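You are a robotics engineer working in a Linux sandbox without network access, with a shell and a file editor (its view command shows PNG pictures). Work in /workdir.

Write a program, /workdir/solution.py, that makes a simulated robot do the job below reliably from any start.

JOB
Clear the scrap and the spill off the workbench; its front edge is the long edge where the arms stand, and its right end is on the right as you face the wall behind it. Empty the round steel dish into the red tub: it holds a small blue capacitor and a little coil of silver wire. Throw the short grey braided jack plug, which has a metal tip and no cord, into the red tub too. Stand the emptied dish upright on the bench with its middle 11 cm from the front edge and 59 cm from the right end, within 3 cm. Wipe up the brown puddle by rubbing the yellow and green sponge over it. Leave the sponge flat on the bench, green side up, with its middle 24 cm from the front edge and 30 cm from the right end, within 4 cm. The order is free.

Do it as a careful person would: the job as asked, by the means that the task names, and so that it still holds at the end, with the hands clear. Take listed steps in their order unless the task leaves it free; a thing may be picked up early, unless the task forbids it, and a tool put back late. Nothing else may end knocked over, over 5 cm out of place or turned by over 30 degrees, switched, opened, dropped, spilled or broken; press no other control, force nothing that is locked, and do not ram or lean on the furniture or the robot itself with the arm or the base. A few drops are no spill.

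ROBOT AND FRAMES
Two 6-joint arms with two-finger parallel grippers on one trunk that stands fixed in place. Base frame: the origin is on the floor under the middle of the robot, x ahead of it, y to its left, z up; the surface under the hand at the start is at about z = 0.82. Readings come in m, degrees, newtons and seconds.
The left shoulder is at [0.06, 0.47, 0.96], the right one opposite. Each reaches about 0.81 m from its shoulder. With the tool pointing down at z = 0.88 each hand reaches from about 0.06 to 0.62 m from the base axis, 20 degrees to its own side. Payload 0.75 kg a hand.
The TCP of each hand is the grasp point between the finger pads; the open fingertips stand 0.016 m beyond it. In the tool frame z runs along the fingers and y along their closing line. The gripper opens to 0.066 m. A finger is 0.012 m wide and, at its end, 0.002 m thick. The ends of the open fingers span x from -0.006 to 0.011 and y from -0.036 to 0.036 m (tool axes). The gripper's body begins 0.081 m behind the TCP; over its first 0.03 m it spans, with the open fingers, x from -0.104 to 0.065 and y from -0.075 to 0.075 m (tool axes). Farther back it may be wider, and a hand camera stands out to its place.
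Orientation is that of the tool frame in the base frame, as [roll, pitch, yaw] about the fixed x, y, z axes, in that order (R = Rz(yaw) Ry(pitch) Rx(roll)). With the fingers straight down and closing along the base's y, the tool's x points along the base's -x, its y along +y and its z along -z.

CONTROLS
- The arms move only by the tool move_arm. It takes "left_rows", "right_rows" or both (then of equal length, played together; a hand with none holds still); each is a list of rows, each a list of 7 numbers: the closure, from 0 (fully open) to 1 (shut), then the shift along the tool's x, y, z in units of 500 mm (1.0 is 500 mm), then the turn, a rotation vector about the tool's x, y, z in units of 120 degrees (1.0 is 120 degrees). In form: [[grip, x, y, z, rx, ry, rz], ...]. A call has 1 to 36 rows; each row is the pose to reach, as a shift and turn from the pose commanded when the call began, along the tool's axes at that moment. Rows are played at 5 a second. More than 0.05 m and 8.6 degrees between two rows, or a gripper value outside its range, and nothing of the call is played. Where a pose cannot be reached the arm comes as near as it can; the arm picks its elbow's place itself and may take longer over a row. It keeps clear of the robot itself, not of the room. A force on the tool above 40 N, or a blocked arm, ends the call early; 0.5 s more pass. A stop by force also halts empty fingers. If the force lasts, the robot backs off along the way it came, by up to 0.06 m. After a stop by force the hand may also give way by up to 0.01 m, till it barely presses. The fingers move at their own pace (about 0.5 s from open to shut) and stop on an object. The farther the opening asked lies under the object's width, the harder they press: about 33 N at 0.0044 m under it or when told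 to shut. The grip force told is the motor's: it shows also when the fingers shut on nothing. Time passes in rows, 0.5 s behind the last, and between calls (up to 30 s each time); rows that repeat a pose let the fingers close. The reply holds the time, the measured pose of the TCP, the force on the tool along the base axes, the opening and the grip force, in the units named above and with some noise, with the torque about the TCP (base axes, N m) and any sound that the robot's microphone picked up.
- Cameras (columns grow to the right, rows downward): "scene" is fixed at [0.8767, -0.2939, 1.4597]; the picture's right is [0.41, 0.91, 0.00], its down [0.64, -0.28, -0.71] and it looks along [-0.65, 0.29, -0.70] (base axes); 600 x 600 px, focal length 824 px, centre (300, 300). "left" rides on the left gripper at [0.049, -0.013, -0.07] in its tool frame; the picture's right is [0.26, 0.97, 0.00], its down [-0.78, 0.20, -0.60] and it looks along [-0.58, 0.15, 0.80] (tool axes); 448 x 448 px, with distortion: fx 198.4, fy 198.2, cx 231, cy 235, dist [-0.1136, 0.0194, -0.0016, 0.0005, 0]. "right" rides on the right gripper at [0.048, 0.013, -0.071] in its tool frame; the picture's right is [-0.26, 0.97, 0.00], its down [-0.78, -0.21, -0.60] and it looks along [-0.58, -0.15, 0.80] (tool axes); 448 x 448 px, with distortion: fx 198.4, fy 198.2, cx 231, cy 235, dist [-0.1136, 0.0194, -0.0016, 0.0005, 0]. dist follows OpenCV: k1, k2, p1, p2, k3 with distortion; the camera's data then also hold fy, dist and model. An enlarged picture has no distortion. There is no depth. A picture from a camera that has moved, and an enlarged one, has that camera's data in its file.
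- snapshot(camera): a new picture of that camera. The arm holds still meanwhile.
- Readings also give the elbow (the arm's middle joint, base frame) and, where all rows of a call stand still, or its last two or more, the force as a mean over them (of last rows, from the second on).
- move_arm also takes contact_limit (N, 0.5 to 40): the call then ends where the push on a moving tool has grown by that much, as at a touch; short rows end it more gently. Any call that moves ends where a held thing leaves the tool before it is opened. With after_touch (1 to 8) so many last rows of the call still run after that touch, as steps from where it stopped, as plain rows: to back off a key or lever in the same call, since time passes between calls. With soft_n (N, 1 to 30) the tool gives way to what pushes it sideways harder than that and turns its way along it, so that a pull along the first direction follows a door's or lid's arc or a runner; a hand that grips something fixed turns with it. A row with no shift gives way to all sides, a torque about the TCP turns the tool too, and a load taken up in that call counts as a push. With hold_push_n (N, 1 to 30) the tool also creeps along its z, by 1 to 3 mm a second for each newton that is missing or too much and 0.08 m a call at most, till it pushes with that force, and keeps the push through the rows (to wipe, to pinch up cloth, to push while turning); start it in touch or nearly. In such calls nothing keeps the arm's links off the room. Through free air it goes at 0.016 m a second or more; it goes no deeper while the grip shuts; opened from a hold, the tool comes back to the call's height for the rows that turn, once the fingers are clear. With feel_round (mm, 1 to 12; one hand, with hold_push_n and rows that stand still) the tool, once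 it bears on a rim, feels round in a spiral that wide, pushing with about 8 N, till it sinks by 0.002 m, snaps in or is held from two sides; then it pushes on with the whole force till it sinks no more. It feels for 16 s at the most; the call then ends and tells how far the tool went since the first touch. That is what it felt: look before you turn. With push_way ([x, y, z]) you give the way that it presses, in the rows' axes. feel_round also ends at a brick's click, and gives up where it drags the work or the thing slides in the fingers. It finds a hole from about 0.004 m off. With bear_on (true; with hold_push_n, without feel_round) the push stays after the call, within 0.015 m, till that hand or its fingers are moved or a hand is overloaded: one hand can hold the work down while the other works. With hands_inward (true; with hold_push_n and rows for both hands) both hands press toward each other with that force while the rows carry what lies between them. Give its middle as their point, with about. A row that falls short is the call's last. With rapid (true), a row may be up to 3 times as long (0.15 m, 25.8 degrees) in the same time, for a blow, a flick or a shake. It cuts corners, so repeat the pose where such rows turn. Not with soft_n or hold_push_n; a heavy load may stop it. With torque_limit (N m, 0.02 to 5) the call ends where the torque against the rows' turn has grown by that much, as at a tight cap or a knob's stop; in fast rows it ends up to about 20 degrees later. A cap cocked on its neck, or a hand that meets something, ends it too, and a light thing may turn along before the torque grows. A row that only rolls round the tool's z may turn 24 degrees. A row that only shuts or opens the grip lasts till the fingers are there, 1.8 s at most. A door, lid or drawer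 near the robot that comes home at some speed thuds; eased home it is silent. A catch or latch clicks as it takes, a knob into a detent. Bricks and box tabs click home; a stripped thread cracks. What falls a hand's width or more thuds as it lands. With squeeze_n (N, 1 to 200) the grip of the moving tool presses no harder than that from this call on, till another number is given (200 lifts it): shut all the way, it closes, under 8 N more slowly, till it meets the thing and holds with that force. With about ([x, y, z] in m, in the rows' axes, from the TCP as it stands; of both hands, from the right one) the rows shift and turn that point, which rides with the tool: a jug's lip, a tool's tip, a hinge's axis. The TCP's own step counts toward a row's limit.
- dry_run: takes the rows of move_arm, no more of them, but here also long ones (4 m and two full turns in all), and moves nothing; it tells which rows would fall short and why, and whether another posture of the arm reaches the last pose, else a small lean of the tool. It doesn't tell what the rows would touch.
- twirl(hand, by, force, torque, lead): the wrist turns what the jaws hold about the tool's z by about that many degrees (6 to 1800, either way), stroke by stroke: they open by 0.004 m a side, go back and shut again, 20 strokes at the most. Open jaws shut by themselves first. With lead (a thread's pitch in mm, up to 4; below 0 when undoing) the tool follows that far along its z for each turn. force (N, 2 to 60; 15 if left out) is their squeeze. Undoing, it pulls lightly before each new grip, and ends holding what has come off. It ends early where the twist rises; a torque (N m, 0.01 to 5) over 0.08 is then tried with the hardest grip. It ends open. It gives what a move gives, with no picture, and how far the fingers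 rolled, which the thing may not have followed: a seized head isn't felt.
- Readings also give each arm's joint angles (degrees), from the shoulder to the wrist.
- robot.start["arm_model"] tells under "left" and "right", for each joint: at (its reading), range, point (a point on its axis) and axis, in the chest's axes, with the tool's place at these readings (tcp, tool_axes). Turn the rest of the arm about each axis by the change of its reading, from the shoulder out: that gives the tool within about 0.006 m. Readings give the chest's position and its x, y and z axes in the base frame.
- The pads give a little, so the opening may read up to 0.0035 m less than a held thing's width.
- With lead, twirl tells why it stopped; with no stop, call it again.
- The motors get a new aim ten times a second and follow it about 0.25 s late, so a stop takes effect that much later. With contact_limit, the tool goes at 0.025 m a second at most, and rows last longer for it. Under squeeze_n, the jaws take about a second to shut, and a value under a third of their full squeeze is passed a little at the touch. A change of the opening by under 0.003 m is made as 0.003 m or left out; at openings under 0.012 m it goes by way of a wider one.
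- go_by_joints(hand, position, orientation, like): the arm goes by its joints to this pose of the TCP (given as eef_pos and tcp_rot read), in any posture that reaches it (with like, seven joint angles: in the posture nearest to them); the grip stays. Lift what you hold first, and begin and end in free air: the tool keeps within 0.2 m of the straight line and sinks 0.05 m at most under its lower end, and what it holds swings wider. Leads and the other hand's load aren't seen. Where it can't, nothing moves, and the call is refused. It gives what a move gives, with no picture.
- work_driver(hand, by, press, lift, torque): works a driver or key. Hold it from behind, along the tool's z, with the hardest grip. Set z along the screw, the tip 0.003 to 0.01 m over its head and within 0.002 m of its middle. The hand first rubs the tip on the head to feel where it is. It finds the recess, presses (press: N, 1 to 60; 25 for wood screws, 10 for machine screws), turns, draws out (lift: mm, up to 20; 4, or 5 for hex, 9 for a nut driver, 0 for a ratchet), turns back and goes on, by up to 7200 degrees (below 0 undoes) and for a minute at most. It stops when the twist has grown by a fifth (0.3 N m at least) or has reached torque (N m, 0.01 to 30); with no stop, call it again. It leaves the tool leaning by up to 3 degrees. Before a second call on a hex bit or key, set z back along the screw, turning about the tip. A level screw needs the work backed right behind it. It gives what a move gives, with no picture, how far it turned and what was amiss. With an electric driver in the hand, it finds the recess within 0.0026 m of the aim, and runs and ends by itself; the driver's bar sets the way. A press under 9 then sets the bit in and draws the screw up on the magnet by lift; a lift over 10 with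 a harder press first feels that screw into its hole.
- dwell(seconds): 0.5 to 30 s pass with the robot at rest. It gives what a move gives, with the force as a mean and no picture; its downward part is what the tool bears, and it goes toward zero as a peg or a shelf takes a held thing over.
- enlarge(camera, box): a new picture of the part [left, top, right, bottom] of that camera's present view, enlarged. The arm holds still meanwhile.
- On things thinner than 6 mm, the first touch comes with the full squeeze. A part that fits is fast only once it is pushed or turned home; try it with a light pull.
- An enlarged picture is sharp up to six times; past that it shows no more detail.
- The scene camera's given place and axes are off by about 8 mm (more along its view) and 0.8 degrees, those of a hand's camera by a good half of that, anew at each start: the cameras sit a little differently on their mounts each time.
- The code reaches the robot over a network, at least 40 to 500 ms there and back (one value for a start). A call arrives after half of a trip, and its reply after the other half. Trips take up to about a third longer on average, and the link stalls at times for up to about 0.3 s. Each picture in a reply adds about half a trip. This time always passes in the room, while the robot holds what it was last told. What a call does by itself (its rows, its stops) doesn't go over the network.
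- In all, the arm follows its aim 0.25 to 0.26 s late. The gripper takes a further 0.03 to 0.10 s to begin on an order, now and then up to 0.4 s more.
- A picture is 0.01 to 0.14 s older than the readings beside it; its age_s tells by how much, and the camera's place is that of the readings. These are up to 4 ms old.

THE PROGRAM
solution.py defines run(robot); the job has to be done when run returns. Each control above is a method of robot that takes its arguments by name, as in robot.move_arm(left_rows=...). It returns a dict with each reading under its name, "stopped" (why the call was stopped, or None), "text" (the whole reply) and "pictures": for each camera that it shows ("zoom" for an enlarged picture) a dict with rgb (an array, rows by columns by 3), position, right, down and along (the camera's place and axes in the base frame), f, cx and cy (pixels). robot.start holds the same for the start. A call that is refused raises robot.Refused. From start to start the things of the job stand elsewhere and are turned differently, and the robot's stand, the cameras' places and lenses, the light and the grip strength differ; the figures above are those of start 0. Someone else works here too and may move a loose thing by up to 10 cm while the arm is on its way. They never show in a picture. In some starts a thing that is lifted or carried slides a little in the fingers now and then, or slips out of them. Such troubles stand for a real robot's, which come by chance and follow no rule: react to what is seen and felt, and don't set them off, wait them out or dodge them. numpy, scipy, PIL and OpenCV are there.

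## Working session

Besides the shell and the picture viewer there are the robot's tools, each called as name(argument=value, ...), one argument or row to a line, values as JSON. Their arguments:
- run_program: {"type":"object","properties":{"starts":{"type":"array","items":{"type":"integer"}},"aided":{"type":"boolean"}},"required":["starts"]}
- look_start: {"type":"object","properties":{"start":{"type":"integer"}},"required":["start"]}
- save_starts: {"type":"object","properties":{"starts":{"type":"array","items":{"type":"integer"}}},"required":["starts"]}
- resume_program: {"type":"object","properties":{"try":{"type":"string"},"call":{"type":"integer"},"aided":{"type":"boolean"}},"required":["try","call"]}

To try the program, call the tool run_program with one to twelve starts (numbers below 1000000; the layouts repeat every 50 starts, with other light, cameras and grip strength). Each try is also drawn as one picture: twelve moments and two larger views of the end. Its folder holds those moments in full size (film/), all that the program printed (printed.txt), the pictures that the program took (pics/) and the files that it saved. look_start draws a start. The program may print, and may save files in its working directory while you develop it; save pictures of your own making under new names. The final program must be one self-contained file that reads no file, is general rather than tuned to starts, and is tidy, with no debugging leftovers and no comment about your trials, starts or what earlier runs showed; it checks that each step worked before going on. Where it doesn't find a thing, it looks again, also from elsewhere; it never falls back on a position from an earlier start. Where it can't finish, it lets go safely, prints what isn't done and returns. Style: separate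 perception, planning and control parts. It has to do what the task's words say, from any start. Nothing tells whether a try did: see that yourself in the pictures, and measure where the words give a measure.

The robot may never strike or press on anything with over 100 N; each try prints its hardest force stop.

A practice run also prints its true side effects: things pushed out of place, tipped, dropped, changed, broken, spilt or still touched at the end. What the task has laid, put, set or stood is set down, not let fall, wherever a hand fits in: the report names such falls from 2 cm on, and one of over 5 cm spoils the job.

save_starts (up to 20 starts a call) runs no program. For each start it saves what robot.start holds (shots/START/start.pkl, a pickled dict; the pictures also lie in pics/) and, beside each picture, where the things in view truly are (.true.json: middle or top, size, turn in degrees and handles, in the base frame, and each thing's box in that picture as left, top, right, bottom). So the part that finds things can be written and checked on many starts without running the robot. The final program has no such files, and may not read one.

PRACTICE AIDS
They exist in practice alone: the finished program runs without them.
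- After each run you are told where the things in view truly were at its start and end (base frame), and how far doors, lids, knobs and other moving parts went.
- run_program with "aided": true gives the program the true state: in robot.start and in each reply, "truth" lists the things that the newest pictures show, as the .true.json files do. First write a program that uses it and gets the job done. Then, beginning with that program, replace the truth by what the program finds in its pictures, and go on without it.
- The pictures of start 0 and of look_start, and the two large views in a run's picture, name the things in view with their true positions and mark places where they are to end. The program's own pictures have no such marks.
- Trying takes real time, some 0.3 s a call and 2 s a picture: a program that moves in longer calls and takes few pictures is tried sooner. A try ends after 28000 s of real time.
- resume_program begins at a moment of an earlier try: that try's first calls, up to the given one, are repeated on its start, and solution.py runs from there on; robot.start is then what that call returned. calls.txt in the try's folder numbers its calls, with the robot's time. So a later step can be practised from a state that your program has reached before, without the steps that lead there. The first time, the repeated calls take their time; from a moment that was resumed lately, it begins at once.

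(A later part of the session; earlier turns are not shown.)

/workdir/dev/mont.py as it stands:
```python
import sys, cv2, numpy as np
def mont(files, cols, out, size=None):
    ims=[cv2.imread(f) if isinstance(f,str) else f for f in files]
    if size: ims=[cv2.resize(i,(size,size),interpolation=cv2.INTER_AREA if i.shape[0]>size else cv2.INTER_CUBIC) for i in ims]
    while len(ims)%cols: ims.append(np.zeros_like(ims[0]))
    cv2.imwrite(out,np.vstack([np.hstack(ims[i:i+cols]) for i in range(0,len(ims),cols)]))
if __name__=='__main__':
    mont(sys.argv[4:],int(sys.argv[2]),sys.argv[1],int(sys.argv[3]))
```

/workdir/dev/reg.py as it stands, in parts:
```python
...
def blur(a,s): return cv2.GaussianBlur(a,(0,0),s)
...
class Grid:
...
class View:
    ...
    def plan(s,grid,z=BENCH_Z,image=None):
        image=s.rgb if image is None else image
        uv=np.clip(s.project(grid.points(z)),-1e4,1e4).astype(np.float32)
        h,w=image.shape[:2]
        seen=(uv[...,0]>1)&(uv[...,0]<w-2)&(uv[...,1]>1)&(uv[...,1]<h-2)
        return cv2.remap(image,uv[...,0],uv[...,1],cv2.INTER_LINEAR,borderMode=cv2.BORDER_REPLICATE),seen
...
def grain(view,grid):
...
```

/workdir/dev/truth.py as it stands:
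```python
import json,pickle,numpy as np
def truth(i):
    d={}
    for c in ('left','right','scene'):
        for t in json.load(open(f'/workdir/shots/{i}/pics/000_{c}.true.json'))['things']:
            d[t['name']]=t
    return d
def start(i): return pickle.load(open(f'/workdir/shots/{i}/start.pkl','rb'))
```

View /workdir/dev/m1.png

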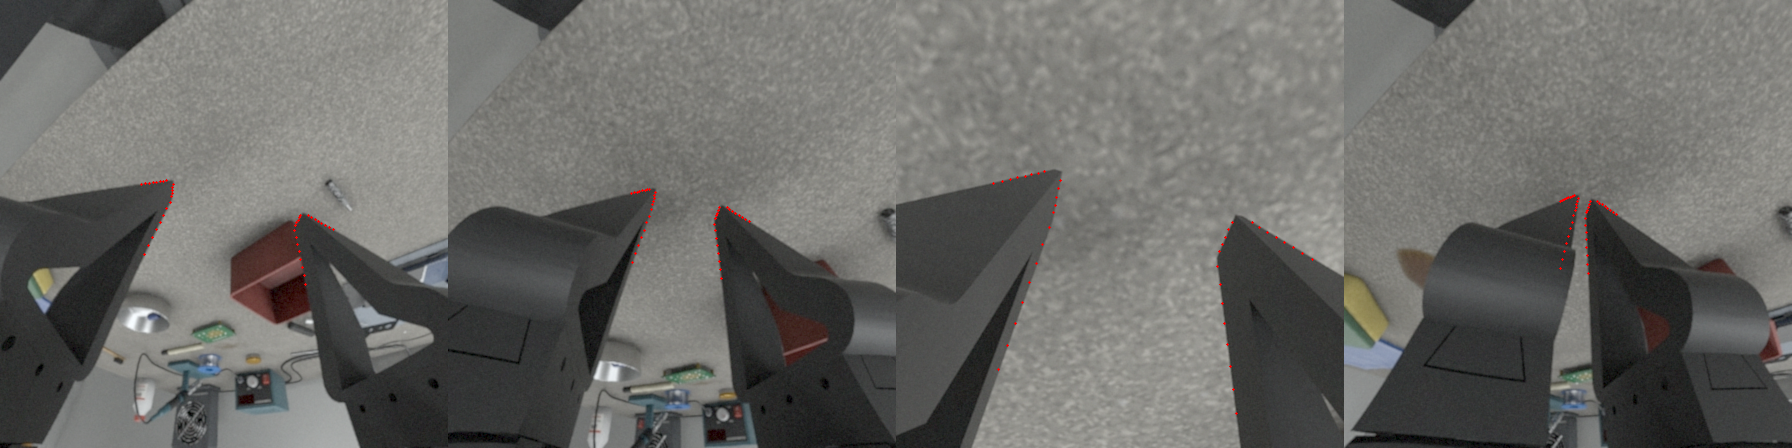

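```bash
cd /workdir
python3 - <<'E'
import sys; sys.path.insert(0,'dev')
from reg import *; from truth import *
import matplotlib
E
python3 - <<'E'
import sys; sys.path.insert(0,'dev')
from reg import *; from truth import *
S={}
img=np.full((700,1400,3),255,np.uint8)
for i in range(30):
    s=start(i); T=truth(i)
    for c in ('scene','right','left'):
        v=View(s['pictures'][c]); g=Grid((0.2,-0.5),(0.7,0.5),0.001)
        _,ok=grain(v,g); rgb,_=v.plan(g)
        if ok.sum()<5000: continue
        b=np.median(rgb[ok],0); S.setdefault('bench '+c,[]).append(b)
        if c=='left': continue
        f=blur(v.rgb.astype(np.float32),0.7); 
        for t in json.load(open(f'shots/{i}/pics/000_{c}.true.json'))['things']:
            if 'box' not in t or t['name'] not in('sponge','red battery recycling tub','steel dish','microfibre cloth','green filter board'): continue
        n=(f+4)/(b+4); L=np.log(n); a=(L[...,0]-L[...,1]).ravel(); d=(L[...,1]-L[...,2]).ravel(); l=L.mean(-1).ravel()
        k=np.random.rand(len(a))<0.15
        col=np.clip(n.reshape(-1,3)[k]*130,0,255)[:,::-1]
        img[np.clip(350-d[k]*220,0,699).astype(int),np.clip(350+a[k]*220,0,699).astype(int)]=col
        img[np.clip(250-l[k]*220,0,699).astype(int),np.clip(1050+a[k]*220,700,1399).astype(int)]=col
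for k,v in S.items(): print(k,np.min(v,0),np.median(v,0),np.max(v,0))
for t in np.arange(-1.5,1.6,.5):
    cv2.line(img,(int(350+t*220),0),(int(350+t*220),699),(200,200,200)); cv2.line(img,(0,int(350+t*220)),(699,int(350+t*220)),(200,200,200))
    cv2.line(img,(int(1050+t*220),0),(int(1050+t*220),699),(200,200,200)); cv2.line(img,(700,int(250+t*220)),(1399,int(250+t*220)),(200,200,200))
cv2.imwrite('dev/m1.png',img)
E
```

```text
bench scene [94. 93. 85.] [114.5 109.  101. ] [140. 130. 129.]
bench right [64. 62. 57.] [112.5 105.5  98. ] [151. 152. 148.]
bench left [100.  95.  86.] [115. 111. 103.] [152. 142. 130.]Traceback (most recent call last):
  File "<stdin>", line 3, in <module>
ModuleNotFoundError: No module named 'matplotlib'
```

View /workdir/dev/m1.png

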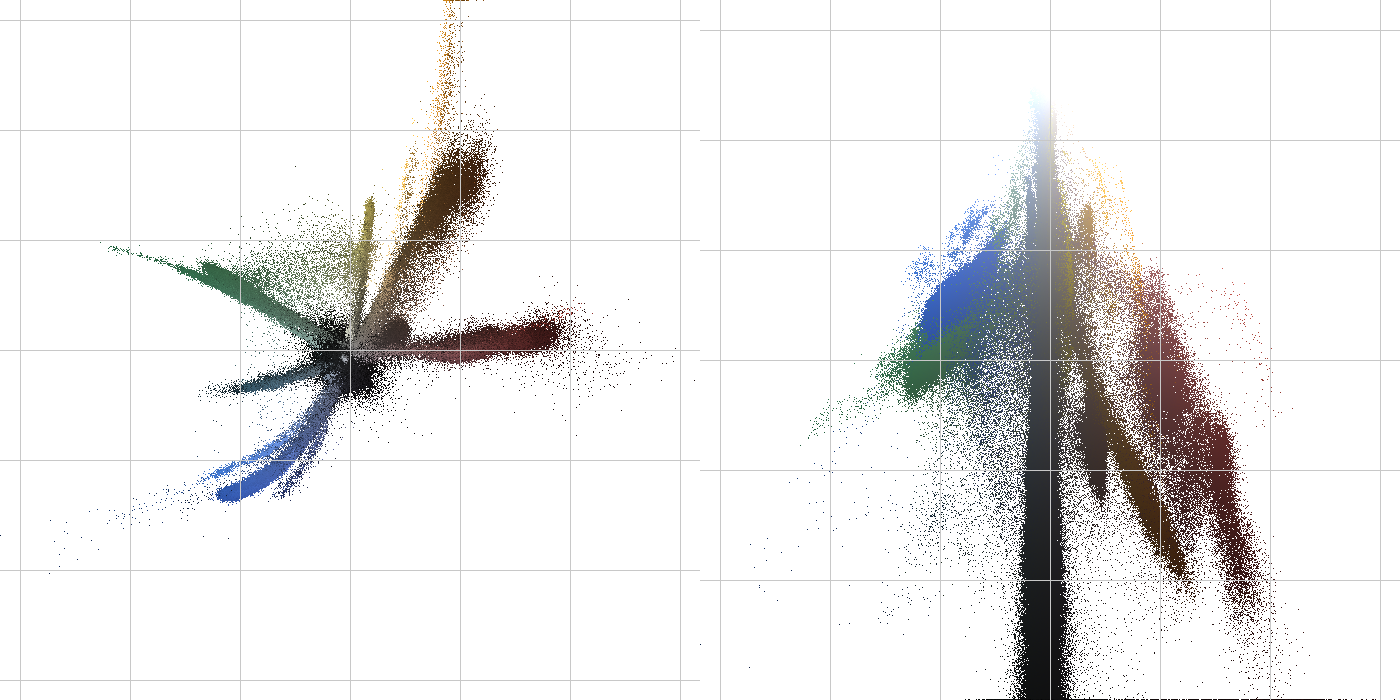

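```bash
cd /workdir; python3 - <<'E'
import sys; sys.path.insert(0,'dev')
from reg import *; from truth import *; from mont import mont
ims=[]
for c in('scene','left'):
  for i in range(30):
    s=start(i); T=truth(i); p=np.array(T['braided jack plug']['centre'][:2])
    v=View(s['pictures'][c]); rgb,seen=v.plan(Grid(p-0.05,p+0.05,0.00085),0.8235)
    ims.append((rgb*seen[...,None])[...,::-1].copy())
mont(ims,15,'dev/m1.png')
E
```

```text
Traceback (most recent call last):
  File "<stdin>", line 9, in <module>
  File "/workdir/dev/mont.py", line 6, in mont
    cv2.imwrite(out,np.vstack([np.hstack(ims[i:i+cols]) for i in range(0,len(ims),cols)]))
                               ~~~~~~~~~^^^^^^^^^^^^^^^
ValueError: all the input array dimensions except for the concatenation axis must match exactly, but along dimension 0, the array at index 0 has size 118 and the array at index 3 has size 117
```

View /workdir/dev/m1.png

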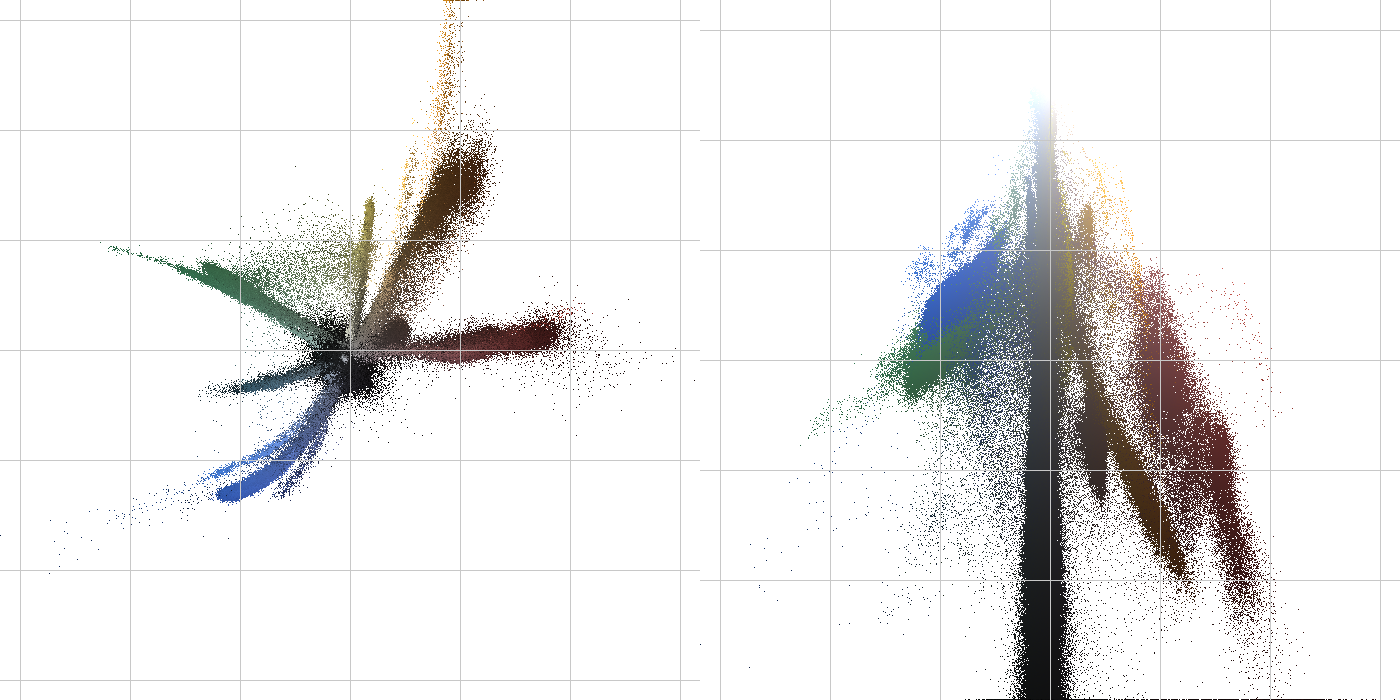

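```bash
cd /workdir; python3 - <<'E'
import sys; sys.path.insert(0,'dev')
from reg import *; from truth import *; from mont import mont
ims=[]
for c in('scene','left'):
  for i in range(30):
    s=start(i); T=truth(i); p=np.array(T['braided jack plug']['centre'][:2])
    v=View(s['pictures'][c]); rgb,seen=v.plan(Grid(p-0.05,p+0.05,0.00085),0.8235)
    ims.append((rgb*seen[...,None])[...,::-1].copy())
mont(ims,15,'dev/m1.png',117)
E
```

```text
(no output)
```

View /workdir/dev/m1.png

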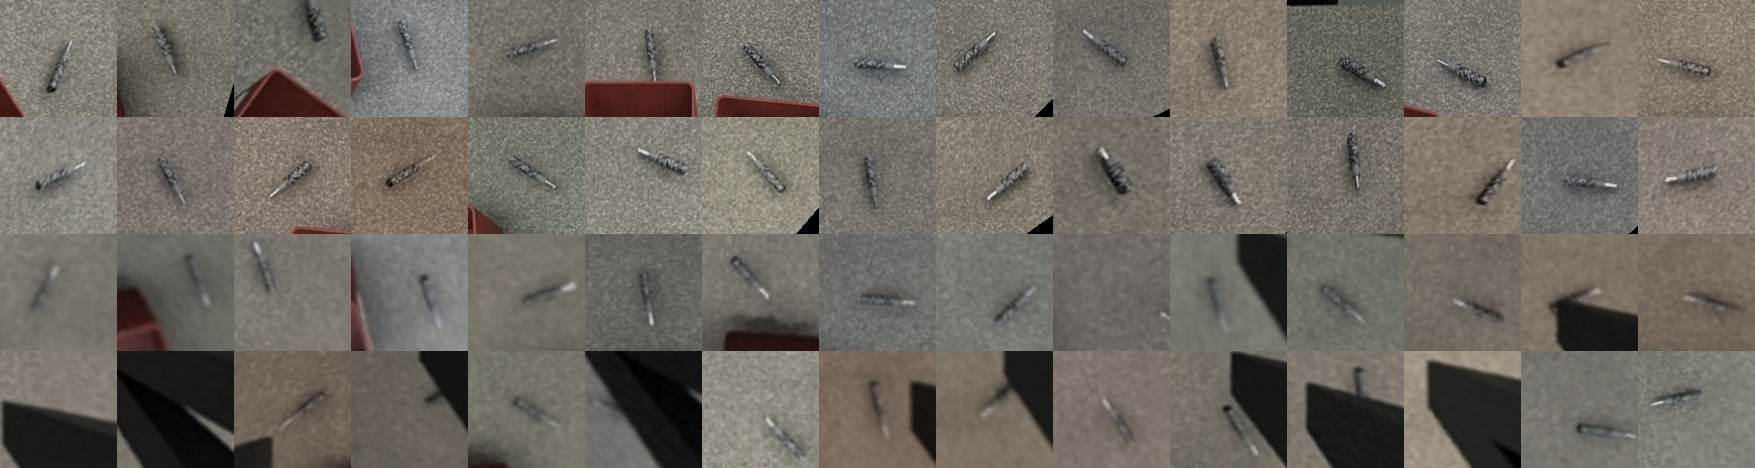

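```bash
mkdir -p /workdir/src; cd /workdir/src; cat > 00_head.py <<'E'
"""Clears a workbench with two arms: scrap into the tub, dish and sponge to their places, puddle wiped up.

Perception  matches the grain of the bench top between the cameras. That yields one map of the bench,
            the true pose of a hand from one picture, and the places of the things.
Planning    chooses hands, grasps and paths that are in reach and clear of the things on the bench.
Control     moves the hands to true poses.
Job         runs the steps and checks each one.

Lengths are in metres and angles in degrees, in the robot's base frame.
"""
import copy
from dataclasses import dataclass, replace
from functools import cached_property

import cv2
import numpy as np
from scipy.ndimage import map_coordinates
from scipy.optimize import least_squares, minimize
from scipy.spatial.transform import Rotation

BENCH_Z = 0.82
HANDS = ("left", "right")

# Goals: distance from the front edge, distance from the right end.
DISH_GOAL = (0.11, 0.59)
SPONGE_GOAL = (0.24, 0.30)


@dataclass(frozen=True)
class Shape:
    """An upright prism with rounded corners."""
    length: float
    width: float
    corner: float
    height: float


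TUB = Shape(0.090, 0.090, 0.006, 0.055)
SPONGE = Shape(0.095, 0.065, 0.009, 0.031)
DISH = Shape(0.079, 0.079, 0.0395, 0.029)
PLUG = Shape(0.044, 0.007, 0.003, 0.007)
CAPACITOR = Shape(0.019, 0.0125, 0.002, 0.0125)
COIL = Shape(0.020, 0.014, 0.007, 0.006)
SCOURER_THICKNESS = 0.007

FULL_OPENING = 0.066
FINGERTIP = 0.016  # how far the fingertips stand beyond the TCP
UP = np.array([0.0, 0.0, 1.0])


class Failed(Exception):
    """A step could not be done."""


# ---------------------------------------------------------------- geometry

def turn(axis, degrees):
    return Rotation.from_rotvec(np.asarray(axis, float) * degrees, degrees=True).as_matrix()


def turn_between(a, b):
    """The rotation vector, in base axes, that takes orientation a to b."""
    return Rotation.from_matrix(b @ a.T).as_rotvec(degrees=True)


def heading(degrees):
    return np.stack([np.cos(np.radians(degrees)), np.sin(np.radians(degrees))], -1)


def bearing(vector):
    return np.degrees(np.arctan2(vector[1], vector[0]))


def at_height(xy, height=0.0):
    """The point at this height over the bench."""
    xy = np.asarray(xy, float)[..., :2]
    return np.concatenate([xy, np.full(xy.shape[:-1] + (1,), BENCH_Z + height)], -1)


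def distance(a, b):
    return float(np.linalg.norm(np.subtract(a, b)))


@dataclass(frozen=True, eq=False)
class Pose:
    p: np.ndarray
    R: np.ndarray

    def __matmul__(self, other):
        if isinstance(other, Pose):
            return Pose(self.p + self.R @ other.p, self.R @ other.R)
        return self.p + np.asarray(other) @ self.R.T

    def inverse(self):
        return Pose(-self.R.T @ self.p, self.R.T)

    def shifted(self, shift):
        return Pose(self.p + shift, self.R)

    def nudged(self, change):
        """Shifted by the first three numbers and turned by the last three (radians)."""
        return Pose(self.p + change[:3], Rotation.from_rotvec(change[3:]).as_matrix() @ self.R)

    def toward(self, other, share):
        return Pose(self.p + share * (other.p - self.p), turn(turn_between(self.R, other.R), share) @ self.R)


@dataclass(frozen=True, eq=False)
class Thing:
    """A thing that rests on the bench; yaw is the heading of its length."""
    shape: Shape
    xy: np.ndarray
    yaw: float = 0.0

    @property
    def pose(self):
        return Pose(at_height(self.xy), turn(UP, self.yaw))

    def outside(self, points):
        """The signed distance of points from the footprint."""
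        s = self.shape
        local = np.abs((np.asarray(points)[..., :2] - self.xy) @ heading(np.array([self.yaw, self.yaw + 90])).T)
        over = local - [s.length / 2 - s.corner, s.width / 2 - s.corner]
        return np.linalg.norm(np.maximum(over, 0), axis=-1) + np.minimum(over.max(-1), 0) - s.corner

E
cat > 10_see.py <<'E'

# ---------------------------------------------------------------- perception: pictures

# Hue range and least chroma, relative to the colour of the bench.
COLOURS = {"red": (-20, 25, 0.22), "brown": (42, 74, 0.16), "yellow": (74, 105, 0.25),
           "green": (128, 172, 0.28), "blue": (212, 275, 0.20)}
WORK_AREA = (np.array([0.17, -0.45]), np.array([0.68, 0.50]))


def blur(image, sigma):
    return cv2.GaussianBlur(np.asarray(image, np.float32), (0, 0), sigma)


def masked_blur(image, mask, sigma):
    return blur(image * mask, sigma) / (blur(mask, sigma) + 1e-4)


def grown(mask, radius):
    """The mask dilated, or eroded for a negative radius."""
    kernel = cv2.getStructuringElement(cv2.MORPH_ELLIPSE, (2 * abs(radius) + 1,) * 2)
    return (cv2.dilate if radius > 0 else cv2.erode)(mask.astype(np.uint8), kernel) > 0


def blobs(mask, least):
    """The connected parts of at least so many cells, the largest first."""
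    count, labels, stats, _ = cv2.connectedComponentsWithStats(mask.astype(np.uint8))
    areas = stats[:, cv2.CC_STAT_AREA]
    return [labels == k for k in sorted(range(1, count), key=lambda k: -areas[k]) if areas[k] >= least]


def sample(image, uv):
    return map_coordinates(np.asarray(image, np.float32), np.moveaxis(uv[..., ::-1], -1, 0), order=1, mode="nearest")


class Grid:
    """Square cells on the bench; rows run along x and columns along y."""

    def __init__(self, low, high, step=0.001):
        self.step = step
        self.low = np.round(np.asarray(low, float) / step) * step
        self.shape = tuple(np.maximum(np.round((np.asarray(high) - self.low) / step).astype(int), 2))

    @classmethod
    def around(cls, xy, radius, step=0.001):
        return cls(np.asarray(xy[:2]) - radius, np.asarray(xy[:2]) + radius, step)

    def place(self, cell):
        return self.low + np.asarray(cell) * self.step

    def cell(self, xy):
        return (np.asarray(xy)[..., :2] - self.low) / self.step

    def points(self, height=0.0):
        return at_height(self.place(np.moveaxis(np.indices(self.shape), 0, -1)), height)


class View:
    """A picture with its camera's pose. Colours are given relative to tint, the colour of the bench."""

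    def __init__(self, picture, tint=None):
        self.rgb = np.asarray(picture["rgb"])
        axes = np.array([picture["right"], picture["down"], picture["along"]], float).T
        self.pose = Pose(np.array(picture["position"], float), Rotation.from_matrix(axes).as_matrix())
        self.focal = np.array([picture["f"], picture.get("fy", picture["f"])], float)
        self.centre = np.array([picture["cx"], picture["cy"]], float) - 0.5
        self.distortion = np.array(picture.get("dist", np.zeros(5)), float)
        self.fingers = np.zeros(self.rgb.shape[:2], bool)
        self.tint = self._bench_colour() if tint is None else tint

    def _bench_colour(self):
        uv = np.moveaxis(np.indices(self.rgb.shape[:2])[::-1, 3::6, 3::6], 0, -1).reshape(-1, 2)
        xy = self.on_plane(uv)[:, :2]
        colours = self.rgb[uv[:, 1], uv[:, 0]].astype(float) + 4
        pale = (colours.mean(1) > 62) & (colours.min(1) > 0.55 * colours.max(1))
        on_bench = pale & np.all((xy > (0.28, -0.4)) & (xy < (0.6, 0.45)), axis=1)
        return np.median(colours[on_bench if on_bench.sum() > 60 else slice(None)], axis=0)

    def at(self, pose):
        view = copy.copy(self)
        view.pose = pose
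        return view

    def project(self, points):
        q = (np.asarray(points) - self.pose.p) @ self.pose.R
        x, y = np.clip(np.moveaxis(q[..., :2] / np.maximum(q[..., 2:], 1e-4), -1, 0), -5, 5)
        k1, k2, p1, p2, k3 = self.distortion
        r = x * x + y * y
        radial = 1 + r * (k1 + r * (k2 + r * k3))
        bent = [x * radial + 2 * p1 * x * y + p2 * (r + 2 * x * x), y * radial + p1 * (r + 2 * y * y) + 2 * p2 * x * y]
        return np.stack(bent, -1) * self.focal + self.centre

    def on_plane(self, uv, height=0.0):
        """Where the rays through these pixels meet the level plane at this height over the bench."""
        bent = ((np.asarray(uv, float) - self.centre) / self.focal).reshape(-1, 1, 2)
        steps = (cv2.TERM_CRITERIA_COUNT, 20, 0)
        flat = cv2.undistortPointsIter(bent, np.eye(3), self.distortion, None, None, steps).reshape(-1, 2)
        rays = np.c_[flat, np.ones(len(flat))] @ self.pose.R.T
        return self.pose.p + rays * ((BENCH_Z + height - self.pose.p[2]) / np.minimum(rays[:, 2:], -1e-3))

    def shows(self, uv):
        inside = np.all((uv > 1) & (uv < np.array(self.fingers.shape[::-1]) - 2), axis=-1)
        return inside & (sample(self.fingers, uv) < 0.01)

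    def plan(self, grid, height, *images):
        """Which cells of a level plane are in view, then each image as seen from above on that plane."""
        uv = self.project(grid.points(height)).astype(np.float32)
        warped = [cv2.remap(np.asarray(image, np.float32), uv, None, cv2.INTER_LINEAR, borderMode=cv2.BORDER_REPLICATE)
                  for image in images]
        return self.shows(uv), *warped

    def pixel_size(self, points):
        """About how much of the bench one pixel covers at these points."""
        ray = np.asarray(points) - self.pose.p
        far = np.linalg.norm(ray, axis=-1)
        off_axis = np.maximum(ray @ self.pose.R[:, 2] / far, 0.05)
        return far / self.focal[0] * off_axis / np.sqrt(np.maximum(-ray[..., 2] / far, 0.01))

    @cached_property
    def light(self):
        return np.log((self.rgb.mean(-1, dtype=np.float32) + 4) / np.float32(self.tint.mean()))

    @cached_property
    def _hue_chroma(self):
        logs = np.log((blur(self.rgb, 0.7) + 4) / self.tint.astype(np.float32))
        a, b = logs[..., 0] - logs[..., 1], logs[..., 1] - logs[..., 2]
        return (np.degrees(np.arctan2(b, a)) + 60) % 360 - 60, np.hypot(a, b)

    @property
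    def chroma(self):
        return self._hue_chroma[1]

    @property
    def black(self):
        """Where the robot itself, or another black thing, may hide something."""
        return self.fingers | ((self.light < -0.7) & (self.chroma < 0.22))

    def colour(self, name):
        low, high, least = COLOURS[name]
        hue, chroma = self._hue_chroma
        return (hue > low) & (hue < high) & (chroma > least) & (self.light > -1.9) & ~self.fingers


# ---------------------------------------------------------------- perception: the bench and the cameras

def grain(view, grid):
    """The speckle of the bare bench at unit contrast, and the cells in which it shows."""
    seen, light, chroma = view.plan(grid, 0.0, view.light, view.chroma)
    smooth = blur(light, 2.0)
    other = ~seen | (blur(chroma, 1.5) > 0.15) | (smooth < -0.8) | (np.abs(smooth - blur(light, 5.0)) > 0.06)
    bare = ~grown(other, 3) & (view.pixel_size(grid.points()) < 0.003)
    speckle = (blur(light, 1.0) - masked_blur(light, bare, 4.0)) * bare
    contrast = np.sqrt(masked_blur(speckle ** 2, bare, 10))
    bare &= contrast > 0.003
    return np.clip(speckle / (contrast + 1e-4), -2.5, 2.5) * bare, bare


class BenchMap:
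    """The grain of the bench top, against which a picture's true camera pose is found."""
    PATCH = 16

    def __init__(self):
        self.grid = Grid((0.02, -0.80), (0.86, 0.70))
        self.grain = np.zeros(self.grid.shape, np.float32)
        self.known = np.zeros(self.grid.shape, bool)

    def add(self, view, renew=False):
        speckle, bare = grain(view, self.grid)
        new = bare if renew else bare & ~self.known
        self.grain[new] = speckle[new]
        self.known |= new

    def _matches(self, view, search):
        """Middles of patches where the view puts them, and where the map has them."""
        half, reach = self.PATCH, self.PATCH + search
        span, margin = min(0.42, 2.2 * (view.pose.p[2] - BENCH_Z)), (search + 2) * self.grid.step
        grid = Grid(np.maximum(view.pose.p[:2] - span, self.grid.low + margin),
                    np.minimum(view.pose.p[:2] + span, self.grid.place(self.grid.shape) - margin))
        speckle, bare = grain(view, grid)
        top, left = np.round(self.grid.cell(grid.low)).astype(int)
        known = self.known[top:top + bare.shape[0], left:left + bare.shape[1]]
        size = (2 * half + 1,) * 2
        usable = (cv2.blur(bare.astype(np.float32), size) > 0.65) & (cv2.blur(known.astype(np.float32), size) > 0.5)
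        usable[:half] = usable[-half - 1:] = usable[:, :half] = usable[:, -half - 1:] = False
        stride = max(7, int(np.sqrt(usable.sum() / 70)))
        pairs = []
        for r, c in np.argwhere(usable[::stride, ::stride]) * stride:
            area = self.grain[top + r - reach:top + r + reach + 1, left + c - reach:left + c + reach + 1]
            patch = speckle[r - half:r + half + 1, c - half:c + half + 1]
            score = cv2.matchTemplate(area, patch, cv2.TM_CCORR) / patch.size
            i, j = np.unravel_index(score.argmax(), score.shape)
            if score[i, j] > 0.25 and 0 < i < 2 * search and 0 < j < 2 * search:
                sides = np.array([[score[i - 1, j], score[i + 1, j]], [score[i, j - 1], score[i, j + 1]]])
                peak = (i, j) + (sides[:, 0] - sides[:, 1]) / (2 * sides.sum(1) - 4 * score[i, j] - 1e-9)
                pairs.append([grid.place((r, c)), grid.place((r, c) + peak - search)])
        return np.array(pairs).reshape(-1, 2, 2).transpose(1, 0, 2)

    def locate(self, guess, search=70):
        """The view at its true pose with its ties to the map (points, pixels), or None."""
        view = guess
        for cells, tolerance in ((search, 0.003), (10, 0.0015), (4, 0.001)):
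            seen, mapped = self._matches(view, cells)
            fitting = cv2.findHomography(seen, mapped, cv2.RANSAC, tolerance, maxIters=4000)[1] if len(seen) > 9 else None
            if fitting is None or fitting.sum() < 10:
                return None
            fitting = fitting.ravel() > 0
            points, pixels = at_height(mapped[fitting]), view.project(at_height(seen[fitting]))

            def misfit(change):
                pixel_errors = guess.at(guess.pose.nudged(change)).project(points) - pixels
                return np.r_[pixel_errors.ravel() / 0.5, change[:3] / 0.015, change[3:] / 0.08]

            change = least_squares(misfit, np.zeros(6), x_scale=[0.01] * 3 + [0.05] * 3, loss="soft_l1").x
            if np.linalg.norm(change[:3]) > 0.09 or np.linalg.norm(change[3:]) > 0.22:
                return None
            view = guess.at(guess.pose.nudged(change))
        view.ties = points, pixels
        return view


def adjust_scene_camera(scene, hand_views):
    """The scene camera's pose that agrees best with the hands' pictures and the arms' readings.

    hand_views holds, for each picture, the view as read, the TCP as read and the view located on the scene's map.
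    """
    in_scene = [scene.project(located.ties[0]) for _, _, located in hand_views]

    def misfit(changes):
        changes = changes.reshape(-1, 6)
        camera = scene.at(scene.pose.nudged(changes[0]))
        errors = [changes[0, :3] @ scene.pose.R / (0.006, 0.006, 0.012), changes[0, 3:] / 0.01]
        for (read, tcp, located), uv, change in zip(hand_views, in_scene, changes[1:]):
            pose = located.pose.nudged(change)
            errors += [(located.at(pose).project(camera.on_plane(uv)) - located.ties[1]).ravel() / 0.3,
                       (pose @ (read.pose.inverse() @ tcp) - tcp) / (0.008, 0.008, 0.005),
                       turn_between(read.pose.R, pose.R) / 4]
        return np.concatenate(errors)

    count = len(hand_views) + 1
    fit = least_squares(misfit, np.zeros(6 * count), x_scale=0.01, loss="soft_l1", max_nfev=25)
    return scene.pose.nudged(fit.x[:6])


@dataclass(frozen=True, eq=False)
class BenchEdges:
    """The bench's front right corner, the way into the bench and the way along it."""
    corner: np.ndarray
    inward: np.ndarray
    leftward: np.ndarray

    def place(self, from_front, from_right):
        return self.corner + from_front * self.inward + from_right * self.leftward

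    def depth(self, xy):
        """How far points lie inside the nearer of the two edges."""
        offset = np.asarray(xy)[..., :2] - self.corner
        return np.minimum(offset @ self.inward, offset @ self.leftward)


def find_edges(views):
    """The bench top is where located views agree on the grain. None unless its front and right edges both show."""
    grid = Grid((0.08, -0.80), (0.70, 0.45))
    grains, bares = zip(*(grain(view, grid) for view in views))
    witnesses = np.sum(bares, axis=0)
    agreement = (np.sum(grains, axis=0) ** 2 - np.sum(np.square(grains), axis=0)) / np.maximum(witnesses * (witnesses - 1), 1)
    top = blobs(grown(grown(blur(agreement, 4) > 0.22, -4), 4), 1500)
    if not top:
        return None
    top = np.any(top, axis=0)
    in_view = np.sum([view.plan(grid, 0.0)[0] & (view.pixel_size(grid.points()) < 0.0028) for view in views], axis=0)
    in_view = grown(in_view >= 2, -15)

    def border(axis):
        first, along = top.argmax(axis), np.arange(top.shape[1 - axis])
        cells = np.c_[first, along] if axis == 0 else np.c_[along, first]
        return grid.place(cells[top.any(axis) & in_view[tuple(cells.T)]])

    def line(points, normal):
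        """Support and offset of the outermost straight run of border points."""
        offsets = np.sort(points @ normal)
        support = np.searchsorted(offsets, offsets + 0.005) - np.arange(len(offsets))
        if not len(offsets) or support.max() < 50:
            return 0, 0.0
        outer = np.flatnonzero(support >= 50)[0]
        best = outer + support[outer:np.searchsorted(offsets, offsets[outer] + 0.008)].argmax()
        return support[best], np.median(offsets[best:best + support[best]])

    front, right = border(0), border(1)
    yaw = max(np.arange(-6, 6.1, 0.25), key=lambda yaw: line(front, heading(yaw))[0])
    support, offset = line(front, heading(yaw))
    if support < 150:
        return None
    on_edge = front[np.abs(front @ heading(yaw) - offset) < 0.005]
    yaw = -np.degrees(np.arctan(np.polyfit(on_edge[:, 1], on_edge[:, 0], 1)[0]))
    inward, leftward = heading(yaw), heading(yaw + 90)
    support, end = line(right, leftward)
    if not support or (grid.place(np.argwhere(top)) @ leftward < end - 0.015).sum() > 300:
        return None
    blind_strip = 0.004
    return BenchEdges((np.median(on_edge @ inward) - blind_strip) * inward + (end - blind_strip) * leftward, inward, leftward)


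def finger_edges(opening, side):
    """Three edges of a finger's outline in the tool frame, as (from, to): lower edge, tip and outer ridge."""
    low, high = (np.array([x, side * opening / 2, FINGERTIP - 0.001]) for x in (-0.0042, 0.0054))
    outer = high + (0, side * 0.0019, 0)
    return [(low + 0.03 * np.array([-0.357, side * 0.102, -1]), low), (low, high),
            (outer, outer + 0.018 * np.array([0.2, side * 0.456, -1]))]


def calibrate_mount(view, mount, opening):
    """The camera's true pose in the tool frame, from the fingers' outline against the bench; None if it is unclear."""
    shares = np.linspace(0.1, 0.9, 9)[:, None]
    edges = [(a + shares * (b - a), side) for side in (-1, 1) for a, b in finger_edges(opening, side)]
    points = np.concatenate([edge for edge, _ in edges])
    outward = []
    for edge, side in edges:
        first, last = view.at(mount).project(edge[[0, -1]])
        outward += [side * np.array([last[1] - first[1], first[0] - last[0]]) / distance(first, last)] * len(edge)
    outward = np.array(outward)

    def contrast(shifts, light, gap):
        uv = view.at(mount).project(points - np.reshape(shifts, (-1, 1, 3)))
        return np.clip(sample(light, uv + gap * outward) - sample(light, uv - gap * outward), -0.3, 1.0).mean(1)

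    brightness = np.exp(view.light)
    shifts = np.moveaxis(np.mgrid[-12:13, -12:13, -12:13:2], 0, -1).reshape(-1, 3) * 0.001
    rough = shifts[contrast(shifts, blur(brightness, 1.2), 2.0).argmax()]
    sharp = blur(brightness, 0.6)
    fit = minimize(lambda shift: -contrast(shift, sharp, 1.0)[0], rough, method="Nelder-Mead",
                   options={"initial_simplex": rough + 0.001 * np.eye(4, 3), "xatol": 2e-5, "fatol": 1e-5})
    return mount.shifted(fit.x) if contrast(fit.x, sharp, 3.0)[0] > 0.35 else None


def finger_mask(view, mount, opening):
    """The pixels of a hand camera's view that its own fingers cover."""
    mask = np.zeros(view.rgb.shape[:2], np.uint8)
    for side in (-1, 1):
        (lower, low), _, (outer, ridge) = finger_edges(opening, side)
        root = [low + 2.6 * (lower - low), outer + 3.6 * (ridge - outer)]
        outline = np.concatenate([np.linspace(a, b, 12) for a, b in ((root[0], low), (outer, root[1]))])
        uv = view.at(mount).project(outline)
        far = uv[[-1, 0]] + [[side * 900, 500], [0, 900]]
        cv2.fillPoly(mask, [np.round(np.r_[uv, far]).astype(np.int32)], 1)
    dark = [part for part in blobs(grown(view.black, -2), 400) if (part & (mask > 0)).any()]
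    near = grown(mask, int(0.22 * view.focal[0])) if dark else False
    return grown((mask > 0) | (np.any(dark, axis=0) & near), 3)

E
cat > 15_things.py <<'E'

# ---------------------------------------------------------------- perception: the things

def search_grid(near, radius, step=0.001):
    return Grid(*WORK_AREA, step) if near is None else Grid.around(near, radius, step)


def beyond_outline(view, thing, low, points):
    """How far points on the plane of a thing's top lie outside its outline, the thing taken from height low up."""
    shape, eye = thing.shape, view.pose.p
    angles = np.arange(0, 360, 1.5)
    normals = heading(thing.yaw + angles)
    halves = np.array([shape.length, shape.width]) / 2 - shape.corner
    top = normals @ thing.xy + np.abs(heading(angles)) @ halves + shape.corner
    shrink = (eye[2] - BENCH_Z - shape.height) / (eye[2] - BENCH_Z - low)
    foot = normals @ eye[:2] + shrink * (top - normals @ eye[:2])
    return (points[:, :2] @ normals.T - np.maximum(top, foot)).max(1)


def find_prism(view, shape, mask, low, near, radius):
    """The prism whose outline fits a blob of the mask best, or None."""
    grid = search_grid(near, radius + 0.11)
    seen, coloured, hidden = view.plan(grid, shape.height, mask, grown(view.black, 2))
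    open_view = grown(seen & (hidden < 0.5), -1)
    coloured = seen & (blur(coloured, 0.8) > 0.5)
    best, best_score = None, 0.42
    for blob in blobs(grown(grown(coloured, 2), -2), 0.3e6 * shape.length * shape.width)[:4]:
        contours = cv2.findContours(blob.astype(np.uint8), cv2.RETR_EXTERNAL, cv2.CHAIN_APPROX_NONE)[0]
        cells = max(contours, key=len)[::2, 0, ::-1]
        points = grid.place(cells[open_view[tuple(cells.T)]])
        if len(points) < 40:
            continue

        def misfit(x):
            return beyond_outline(view, Thing(shape, x[:2], x[2]), low, points) + grid.step / 2

        middle = grid.place(np.argwhere(blob).mean(0))
        lean = (middle - view.pose.p[:2]) * (shape.height - low) / (view.pose.p[2] - BENCH_Z - shape.height)
        fits = [least_squares(misfit, [*(middle + lean / 2), yaw], x_scale=[0.001, 0.001, 1], loss="cauchy",
                              f_scale=0.0015, max_nfev=25)
                for yaw in range(0, 90 if shape.length == shape.width else 180, 30)]
        fit = min(fits, key=lambda fit: fit.cost)
        thing = Thing(shape, fit.x[:2], fit.x[2] % 180)
        on_outline = np.abs(fit.fun) < 0.0018
        face = (thing.outside(grid.points()) < -0.003) & open_view
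        filled = coloured[face].mean() if face.sum() > 500 else 0
        score = min(on_outline.sum() * grid.step / (shape.length + shape.width), 1.0)
        if near is not None and distance(thing.xy, near) > radius:
            continue
        if filled > 0.88 and on_outline.mean() > 0.6 and score > best_score:
            best, best_score = thing, score
    return best


def find_tub(view, near=None, radius=0.15):
    return find_prism(view, TUB, view.colour("red"), 0.001, near, radius)


def find_sponge(view, near=None, radius=0.15):
    """The sponge, if it lies green side up."""
    return find_prism(view, SPONGE, view.colour("green"), SPONGE.height - SCOURER_THICKNESS, near, radius)


def rim_strength(view, light, dish_poses):
    """For each pose of the dish's foot, how sharp an edge runs along its rim, and the share of the rim in view."""
    spokes = np.c_[heading(np.arange(0, 360, 4.0)), np.zeros(90)]
    rings = np.array([spokes * (DISH.corner + gap) + DISH.height * UP for gap in (-0.0013, 0, 0.0013)])
    uv = view.project(np.array([pose @ rings for pose in dish_poses]))
    inner, middle, outer = np.moveaxis(sample(light, uv), 1, 0)
    shown = view.shows(uv[:, 1])
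    edge = np.tanh((np.abs(inner - middle) + np.abs(outer - middle)) / 0.5) * shown
    return edge.sum(1) / np.maximum(shown.sum(1), 30), shown.mean(1)


def find_dish(view, near=None, radius=0.15):
    """The upright dish, by its round rim about a smooth, colourless inside; or None."""
    grid = search_grid(near, radius + 0.05)
    seen, light, chroma, black = view.plan(grid, DISH.height, view.light, view.chroma, view.black)
    usable = grown(seen, -2)
    dx, dy = np.gradient(blur(light, 0.9))
    slope = (dx + 1j * dy) ** 2
    edge = slope / (np.abs(slope) + 0.03 ** 2) * usable
    size = int(DISH.corner / grid.step) + 4
    offsets = np.add.outer(np.arange(-size, size + 1), 1j * np.arange(-size, size + 1))
    ring = np.exp(-0.5 * ((np.abs(offsets) - DISH.corner / grid.step) / 1.2) ** 2)
    radial = ring / ring.sum() * np.exp(2j * np.angle(offsets))
    inside = np.abs(offsets) < DISH.corner / grid.step - 3

    def gather(image, kernel):
        return cv2.filter2D(np.float32(image), -1, np.float32(kernel), borderType=cv2.BORDER_CONSTANT)

    shown = gather(usable, ring / ring.sum())
    score = (gather(edge.real, radial.real) + gather(edge.imag, radial.imag)) / np.maximum(shown, 0.6)
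    unlike_steel = gather(usable & ((chroma > 0.2) | (black > 0.5)), inside / inside.sum())
    score *= (unlike_steel < 0.3) & (shown > 0.4)
    if near is not None:
        score *= np.linalg.norm(grid.points()[..., :2] - near, axis=-1) < radius
    if score.max() < 0.27:
        return None
    xy = grid.place(np.unravel_index(score.argmax(), score.shape))
    trials = xy + np.moveaxis(np.mgrid[-6:7, -6:7], 0, -1).reshape(-1, 2) * 0.0003
    strength = rim_strength(view, view.light, [Thing(DISH, trial).pose for trial in trials])[0]
    return Thing(DISH, trials[strength.argmax()])


def strays(view, grid, height):
    """Small things that lie alone on the bench, as (Thing with its measured size, its cells)."""
    seen, light, chroma, black = view.plan(grid, height, view.light, view.chroma, view.black)
    per_mm = 0.001 / grid.step
    large = blobs(grown((chroma > 0.2) | (black > 0.5), -int(2 * per_mm)), 350 * per_mm ** 2)
    usable = seen & ~grown(np.any(large, axis=0), int(4 * per_mm)) if large else seen
    ground = masked_blur(light, usable, 5 * per_mm)
    for _ in range(2):
        oddness = np.sqrt(blur((blur(light, 0.5 * per_mm) - ground) ** 2 * usable, 1.3 * per_mm))
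        usual = np.median(oddness[usable]) if usable.any() else 1.0
        odd = usable & (oddness > 0.045 + 1.7 * usual)
        ground = masked_blur(light, usable & ~grown(odd, int(per_mm)), 6 * per_mm)
    found = []
    for blob in blobs(grown(grown(odd, int(2 * per_mm)), -int(2 * per_mm)), 50 * per_mm ** 2):
        cells = np.argwhere(blob)
        if len(cells) > 1100 * per_mm ** 2:
            continue
        points = grid.place(cells)
        weights = np.minimum(oddness[blob], 0.3)
        axes = np.linalg.eigh(np.cov(points.T, aweights=weights))[1].T[::-1]
        low, high = np.percentile(points @ axes.T, [1, 99], axis=0)
        middle = [(low[0] + high[0]) / 2, np.average(points @ axes[1], weights=weights)] @ axes
        thing = Thing(Shape(*(high - low), 0.0, 2 * height), middle, bearing(axes[0]))
        margin = 12 * int(per_mm)
        window = tuple(slice(max(a - margin, 0), b + margin) for a, b in zip(cells.min(0), cells.max(0)))
        around = grown(blob[window], 7 * int(per_mm)) & ~grown(blob[window], 2 * int(per_mm))
        if (usable & ~odd)[window][around].mean() > 0.72:
            found.append((thing, blob, oddness[blob].mean(), np.median(chroma[blob])))
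    return found


def find_plugs(view, near=None, radius=0.15):
    """Grey things of the plug's size that lie alone on the bench, the likeliest first."""
    fine = near is not None and view.pixel_size(at_height(near)) < 0.0008
    ranked = []
    for thing, _, oddness, chroma in strays(view, search_grid(near, radius + 0.04, 0.0005 if fine else 0.001), PLUG.height / 2):
        length, width = thing.shape.length, thing.shape.width
        if 0.026 < length < 0.054 and 0.005 < width < 0.018 and length > 2.2 * width and chroma < 0.2:
            if near is None or distance(thing.xy, near) < radius:
                ranked.append((abs(length - PLUG.length) - 0.05 * min(oddness, 0.3), Thing(PLUG, thing.xy, thing.yaw)))
    return [thing for _, thing in sorted(ranked, key=lambda pair: pair[0])]


def find_puddle(view):
    """The places that the puddle covers, or None. Glints on it are filled in."""
    grid = Grid(*WORK_AREA)
    seen, brown = view.plan(grid, 0.0, view.colour("brown") & (view.light < -0.15))
    for blob in blobs(grown(grown(grown(seen & (brown > 0.5), -1), 6), -5), 700):
        hull = np.zeros(grid.shape, np.uint8)
        cv2.fillConvexPoly(hull, cv2.convexHull(np.argwhere(blob)[:, ::-1].astype(np.int32)), 1)
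        if grown(hull, -14).any():
            return grid.place(np.argwhere(hull[::2, ::2]) * 2)
    return None

E
cd /workdir; cat > dev/lib.py <<'E'
import glob,sys,pickle,time,json
sys.path.insert(0,'/workdir/dev')
from mont import mont
from truth import truth,start
for _f in sorted(glob.glob('/workdir/src/*.py')): exec(compile(open(_f).read(),_f,'exec'))
def readpose(r,h): return Pose(np.array(r[h+'_eef_pos']),Rotation.from_euler('xyz',r[h+'_tcp_rot'],degrees=True).as_matrix())
def tyaw(t):
    if 'yaw' in t: return t['yaw']
    c=np.array(t['corners']); e=c[1]-c[0]; e2=c[2]-c[1]
    return bearing(e2 if np.linalg.norm(e2)>np.linalg.norm(e) else e)
E
cat > dev/t_scene.py <<'E'
from lib import *
for i in range(30):
    s=start(i); T=truth(i); v=View(s['pictures']['scene']); t0=time.time()
    out=[]
    pl=find_plugs(v)
    for n,th,m in (('red battery recycling tub',find_tub(v),90),('sponge',find_sponge(v),180),('steel dish',find_dish(v),0),('braided jack plug',pl[0] if pl else None,180)):
        if th is None: out.append('%-18s'%'NONE'); continue
        e=(th.xy-T[n]['centre'][:2])*1000
        out.append('%5.1f %5.1f %5.1f '%(*e,((th.yaw-tyaw(T[n])+m/2)%m-m/2) if m else 0))
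    p=find_puddle(v)
    print('%2d'%i,'|'.join(out),len(pl),None if p is None else (np.round(p.mean(0)-T['steel dish']['centre'][:2],3),len(p)*4),'%.1fs'%(time.time()-t0))
E
cd dev; python3 t_scene.py
```

```text
 0   5.3   0.8   0.1 |  4.3   0.3  -0.5 |  6.1   0.6   0.0 |  7.6  -0.8   0.8  2 (array([-0.117,  0.042]), 7120) 2.2s
 1  -4.9  -8.1  -0.1 |NONE              | -3.0  -7.7   0.0 | -7.8  -5.4   3.1  1 (array([-0.126,  0.031]), 7252) 2.3s
 2 -33.6  16.5   0.9 |-33.7   6.4  -0.7 |-27.9   7.3   0.0 |-34.9  15.7   1.6  2 (array([-0.151,  0.05 ]), 7084) 2.0s
 3 -11.3   1.2  -1.1 |-16.4   3.1  -0.5 |-13.3   3.3   0.0 |-10.9  -3.3  -1.3  1 (array([-0.134,  0.044]), 6896) 1.8s
 4 -10.2   2.4   0.1 |NONE              |-13.8   5.8   0.0 | -8.4   4.0  -0.1  3 (array([-0.132,  0.045]), 6740) 1.7s
 5  -0.3   7.0   1.5 | -2.8   7.3   0.5 |  0.3   9.0   0.0 | -4.9   5.8   2.2  2 (array([-0.122,  0.049]), 6944) 1.5s
 6   4.9   1.7  -0.1 |NONE              |  3.7   3.3   0.0 |  5.4   1.2   1.3  2 (array([-0.116,  0.043]), 7004) 1.6s
 7   2.9   0.9  -0.8 | -1.3   2.9  -0.6 |  1.1   2.1   0.0 |  6.8   1.6   2.0  2 (array([-0.119,  0.044]), 6888) 1.3s
 8  -6.9 -17.6  -0.6 |-11.5 -24.3  -1.4 | -8.0 -20.2   0.0 | -4.9 -16.9  -2.6  3 (array([-0.131,  0.021]), 7384) 1.6s
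 9 -10.9  -8.5  -0.2 |-14.0 -12.2  -0.3 |133.2 -185.2   0.0 | -8.7  -7.0  -0.9  2 (array([-0.133,  0.032]), 7096) 1.5s
10   5.0  -5.6   0.5 |NONE              |  6.0  -3.0   0.0 |-27.9 -259.2 -28.2  3 (array([-0.115,  0.037]), 6864) 1.3s
11  12.7  13.4   0.3 |NONE              | 15.8  14.4   0.0 | 13.8  12.6  -0.6  2 (array([-0.106,  0.054]), 6948) 1.4s
12  11.1   0.2   1.1 |NONE              | 12.0   1.4   0.0 | 13.6   0.3   1.6  2 (array([-0.108,  0.041]), 6788) 1.3s
13  -3.9   2.0   0.6 |NONE              | -3.7   2.7   0.0 | -5.1   0.3   1.0  2 (array([-0.126,  0.044]), 6832) 1.7s
14   4.7 -11.7   0.0 |  4.1 -17.4  -0.3 |  6.0 -12.2   0.0 |  7.0  -8.0  -1.0  3 (array([-0.114,  0.028]), 7032) 2.3s
15 NONE              |NONE              | -1.6   4.7   0.0 |-33.5 -267.0  44.2  2 (array([-0.124,  0.046]), 6868) 1.6s
16   6.1  -4.9  -0.1 |NONE              |  8.7  -5.8   0.0 |  4.7  -5.1   0.5  2 (array([-0.112,  0.033]), 6784) 3.1s
17   2.5  -3.7  -0.4 |NONE              |  2.1  -0.6   0.0 |  3.5  -1.8   0.1  3 (array([-0.118,  0.039]), 6940) 2.4s
18  -5.4  -1.3  -0.4 | -6.2  -6.9   0.9 | -3.2  -4.8   0.0 |125.0 -31.0  52.8  2 (array([-0.127,  0.036]), 7376) 2.4s
19   0.5   4.5   0.3 |NONE              |162.4 -168.0   0.0 | -1.2   5.9   1.5  3 (array([-0.119,  0.042]), 7156) 2.1s
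20 -14.2  12.5  -0.1 |NONE              |-13.2  13.0   0.0 |-11.4  15.1   1.2  3 (array([-0.134,  0.053]), 6664) 2.5s
21  -5.1   4.3  -0.2 |NONE              |149.6 -158.6   0.0 |-116.9 -27.1  41.6  2 (array([-0.126,  0.047]), 6916) 2.4s
22   4.4  -3.6  -1.4 |  0.1  -2.9  -1.4 |  3.4  -2.0   0.0 |  6.0  -7.3  -1.6  4 (array([-0.115,  0.039]), 6728) 1.5s
23   6.9  11.1   0.3 |NONE              |  7.1  13.1   0.0 |  7.6  11.6   1.1  2 (array([-0.114,  0.053]), 7036) 2.2s
24  -3.7   4.1  -1.3 |NONE              | -1.6   1.6   0.0 |NONE               0 (array([-0.123,  0.042]), 6988) 2.4s
25   1.9  -3.5  -0.4 | -3.4  -1.4  -0.9 |  0.8  -3.4   0.0 | 25.3 -355.4  77.5  2 (array([-0.12 ,  0.048]), 5404) 2.5s
26 -13.5   2.3  -1.2 |-24.8  -4.4  -0.9 |-12.0  -1.3   0.0 |174.0 -68.8  -5.4  4 (array([-0.138,  0.041]), 7436) 2.2s
27   5.2  24.1  -1.1 | -0.0  20.9  -1.1 |  4.7  19.3   0.0 |  5.5  26.5  -1.8  1 (array([-0.119,  0.063]), 7284) 1.8s
28   8.8   9.9   0.5 |NONE              | 11.0  13.0   0.0 |  8.1   8.9   2.0  1 (array([-0.109,  0.05 ]), 6740) 1.9s
29  -0.8  -7.6  -1.0 | -7.8  -8.5   0.1 |  0.1  -7.6   0.0 |  3.0  -5.6  -1.4  2 (array([-0.123,  0.033]), 6984) 1.9s
```

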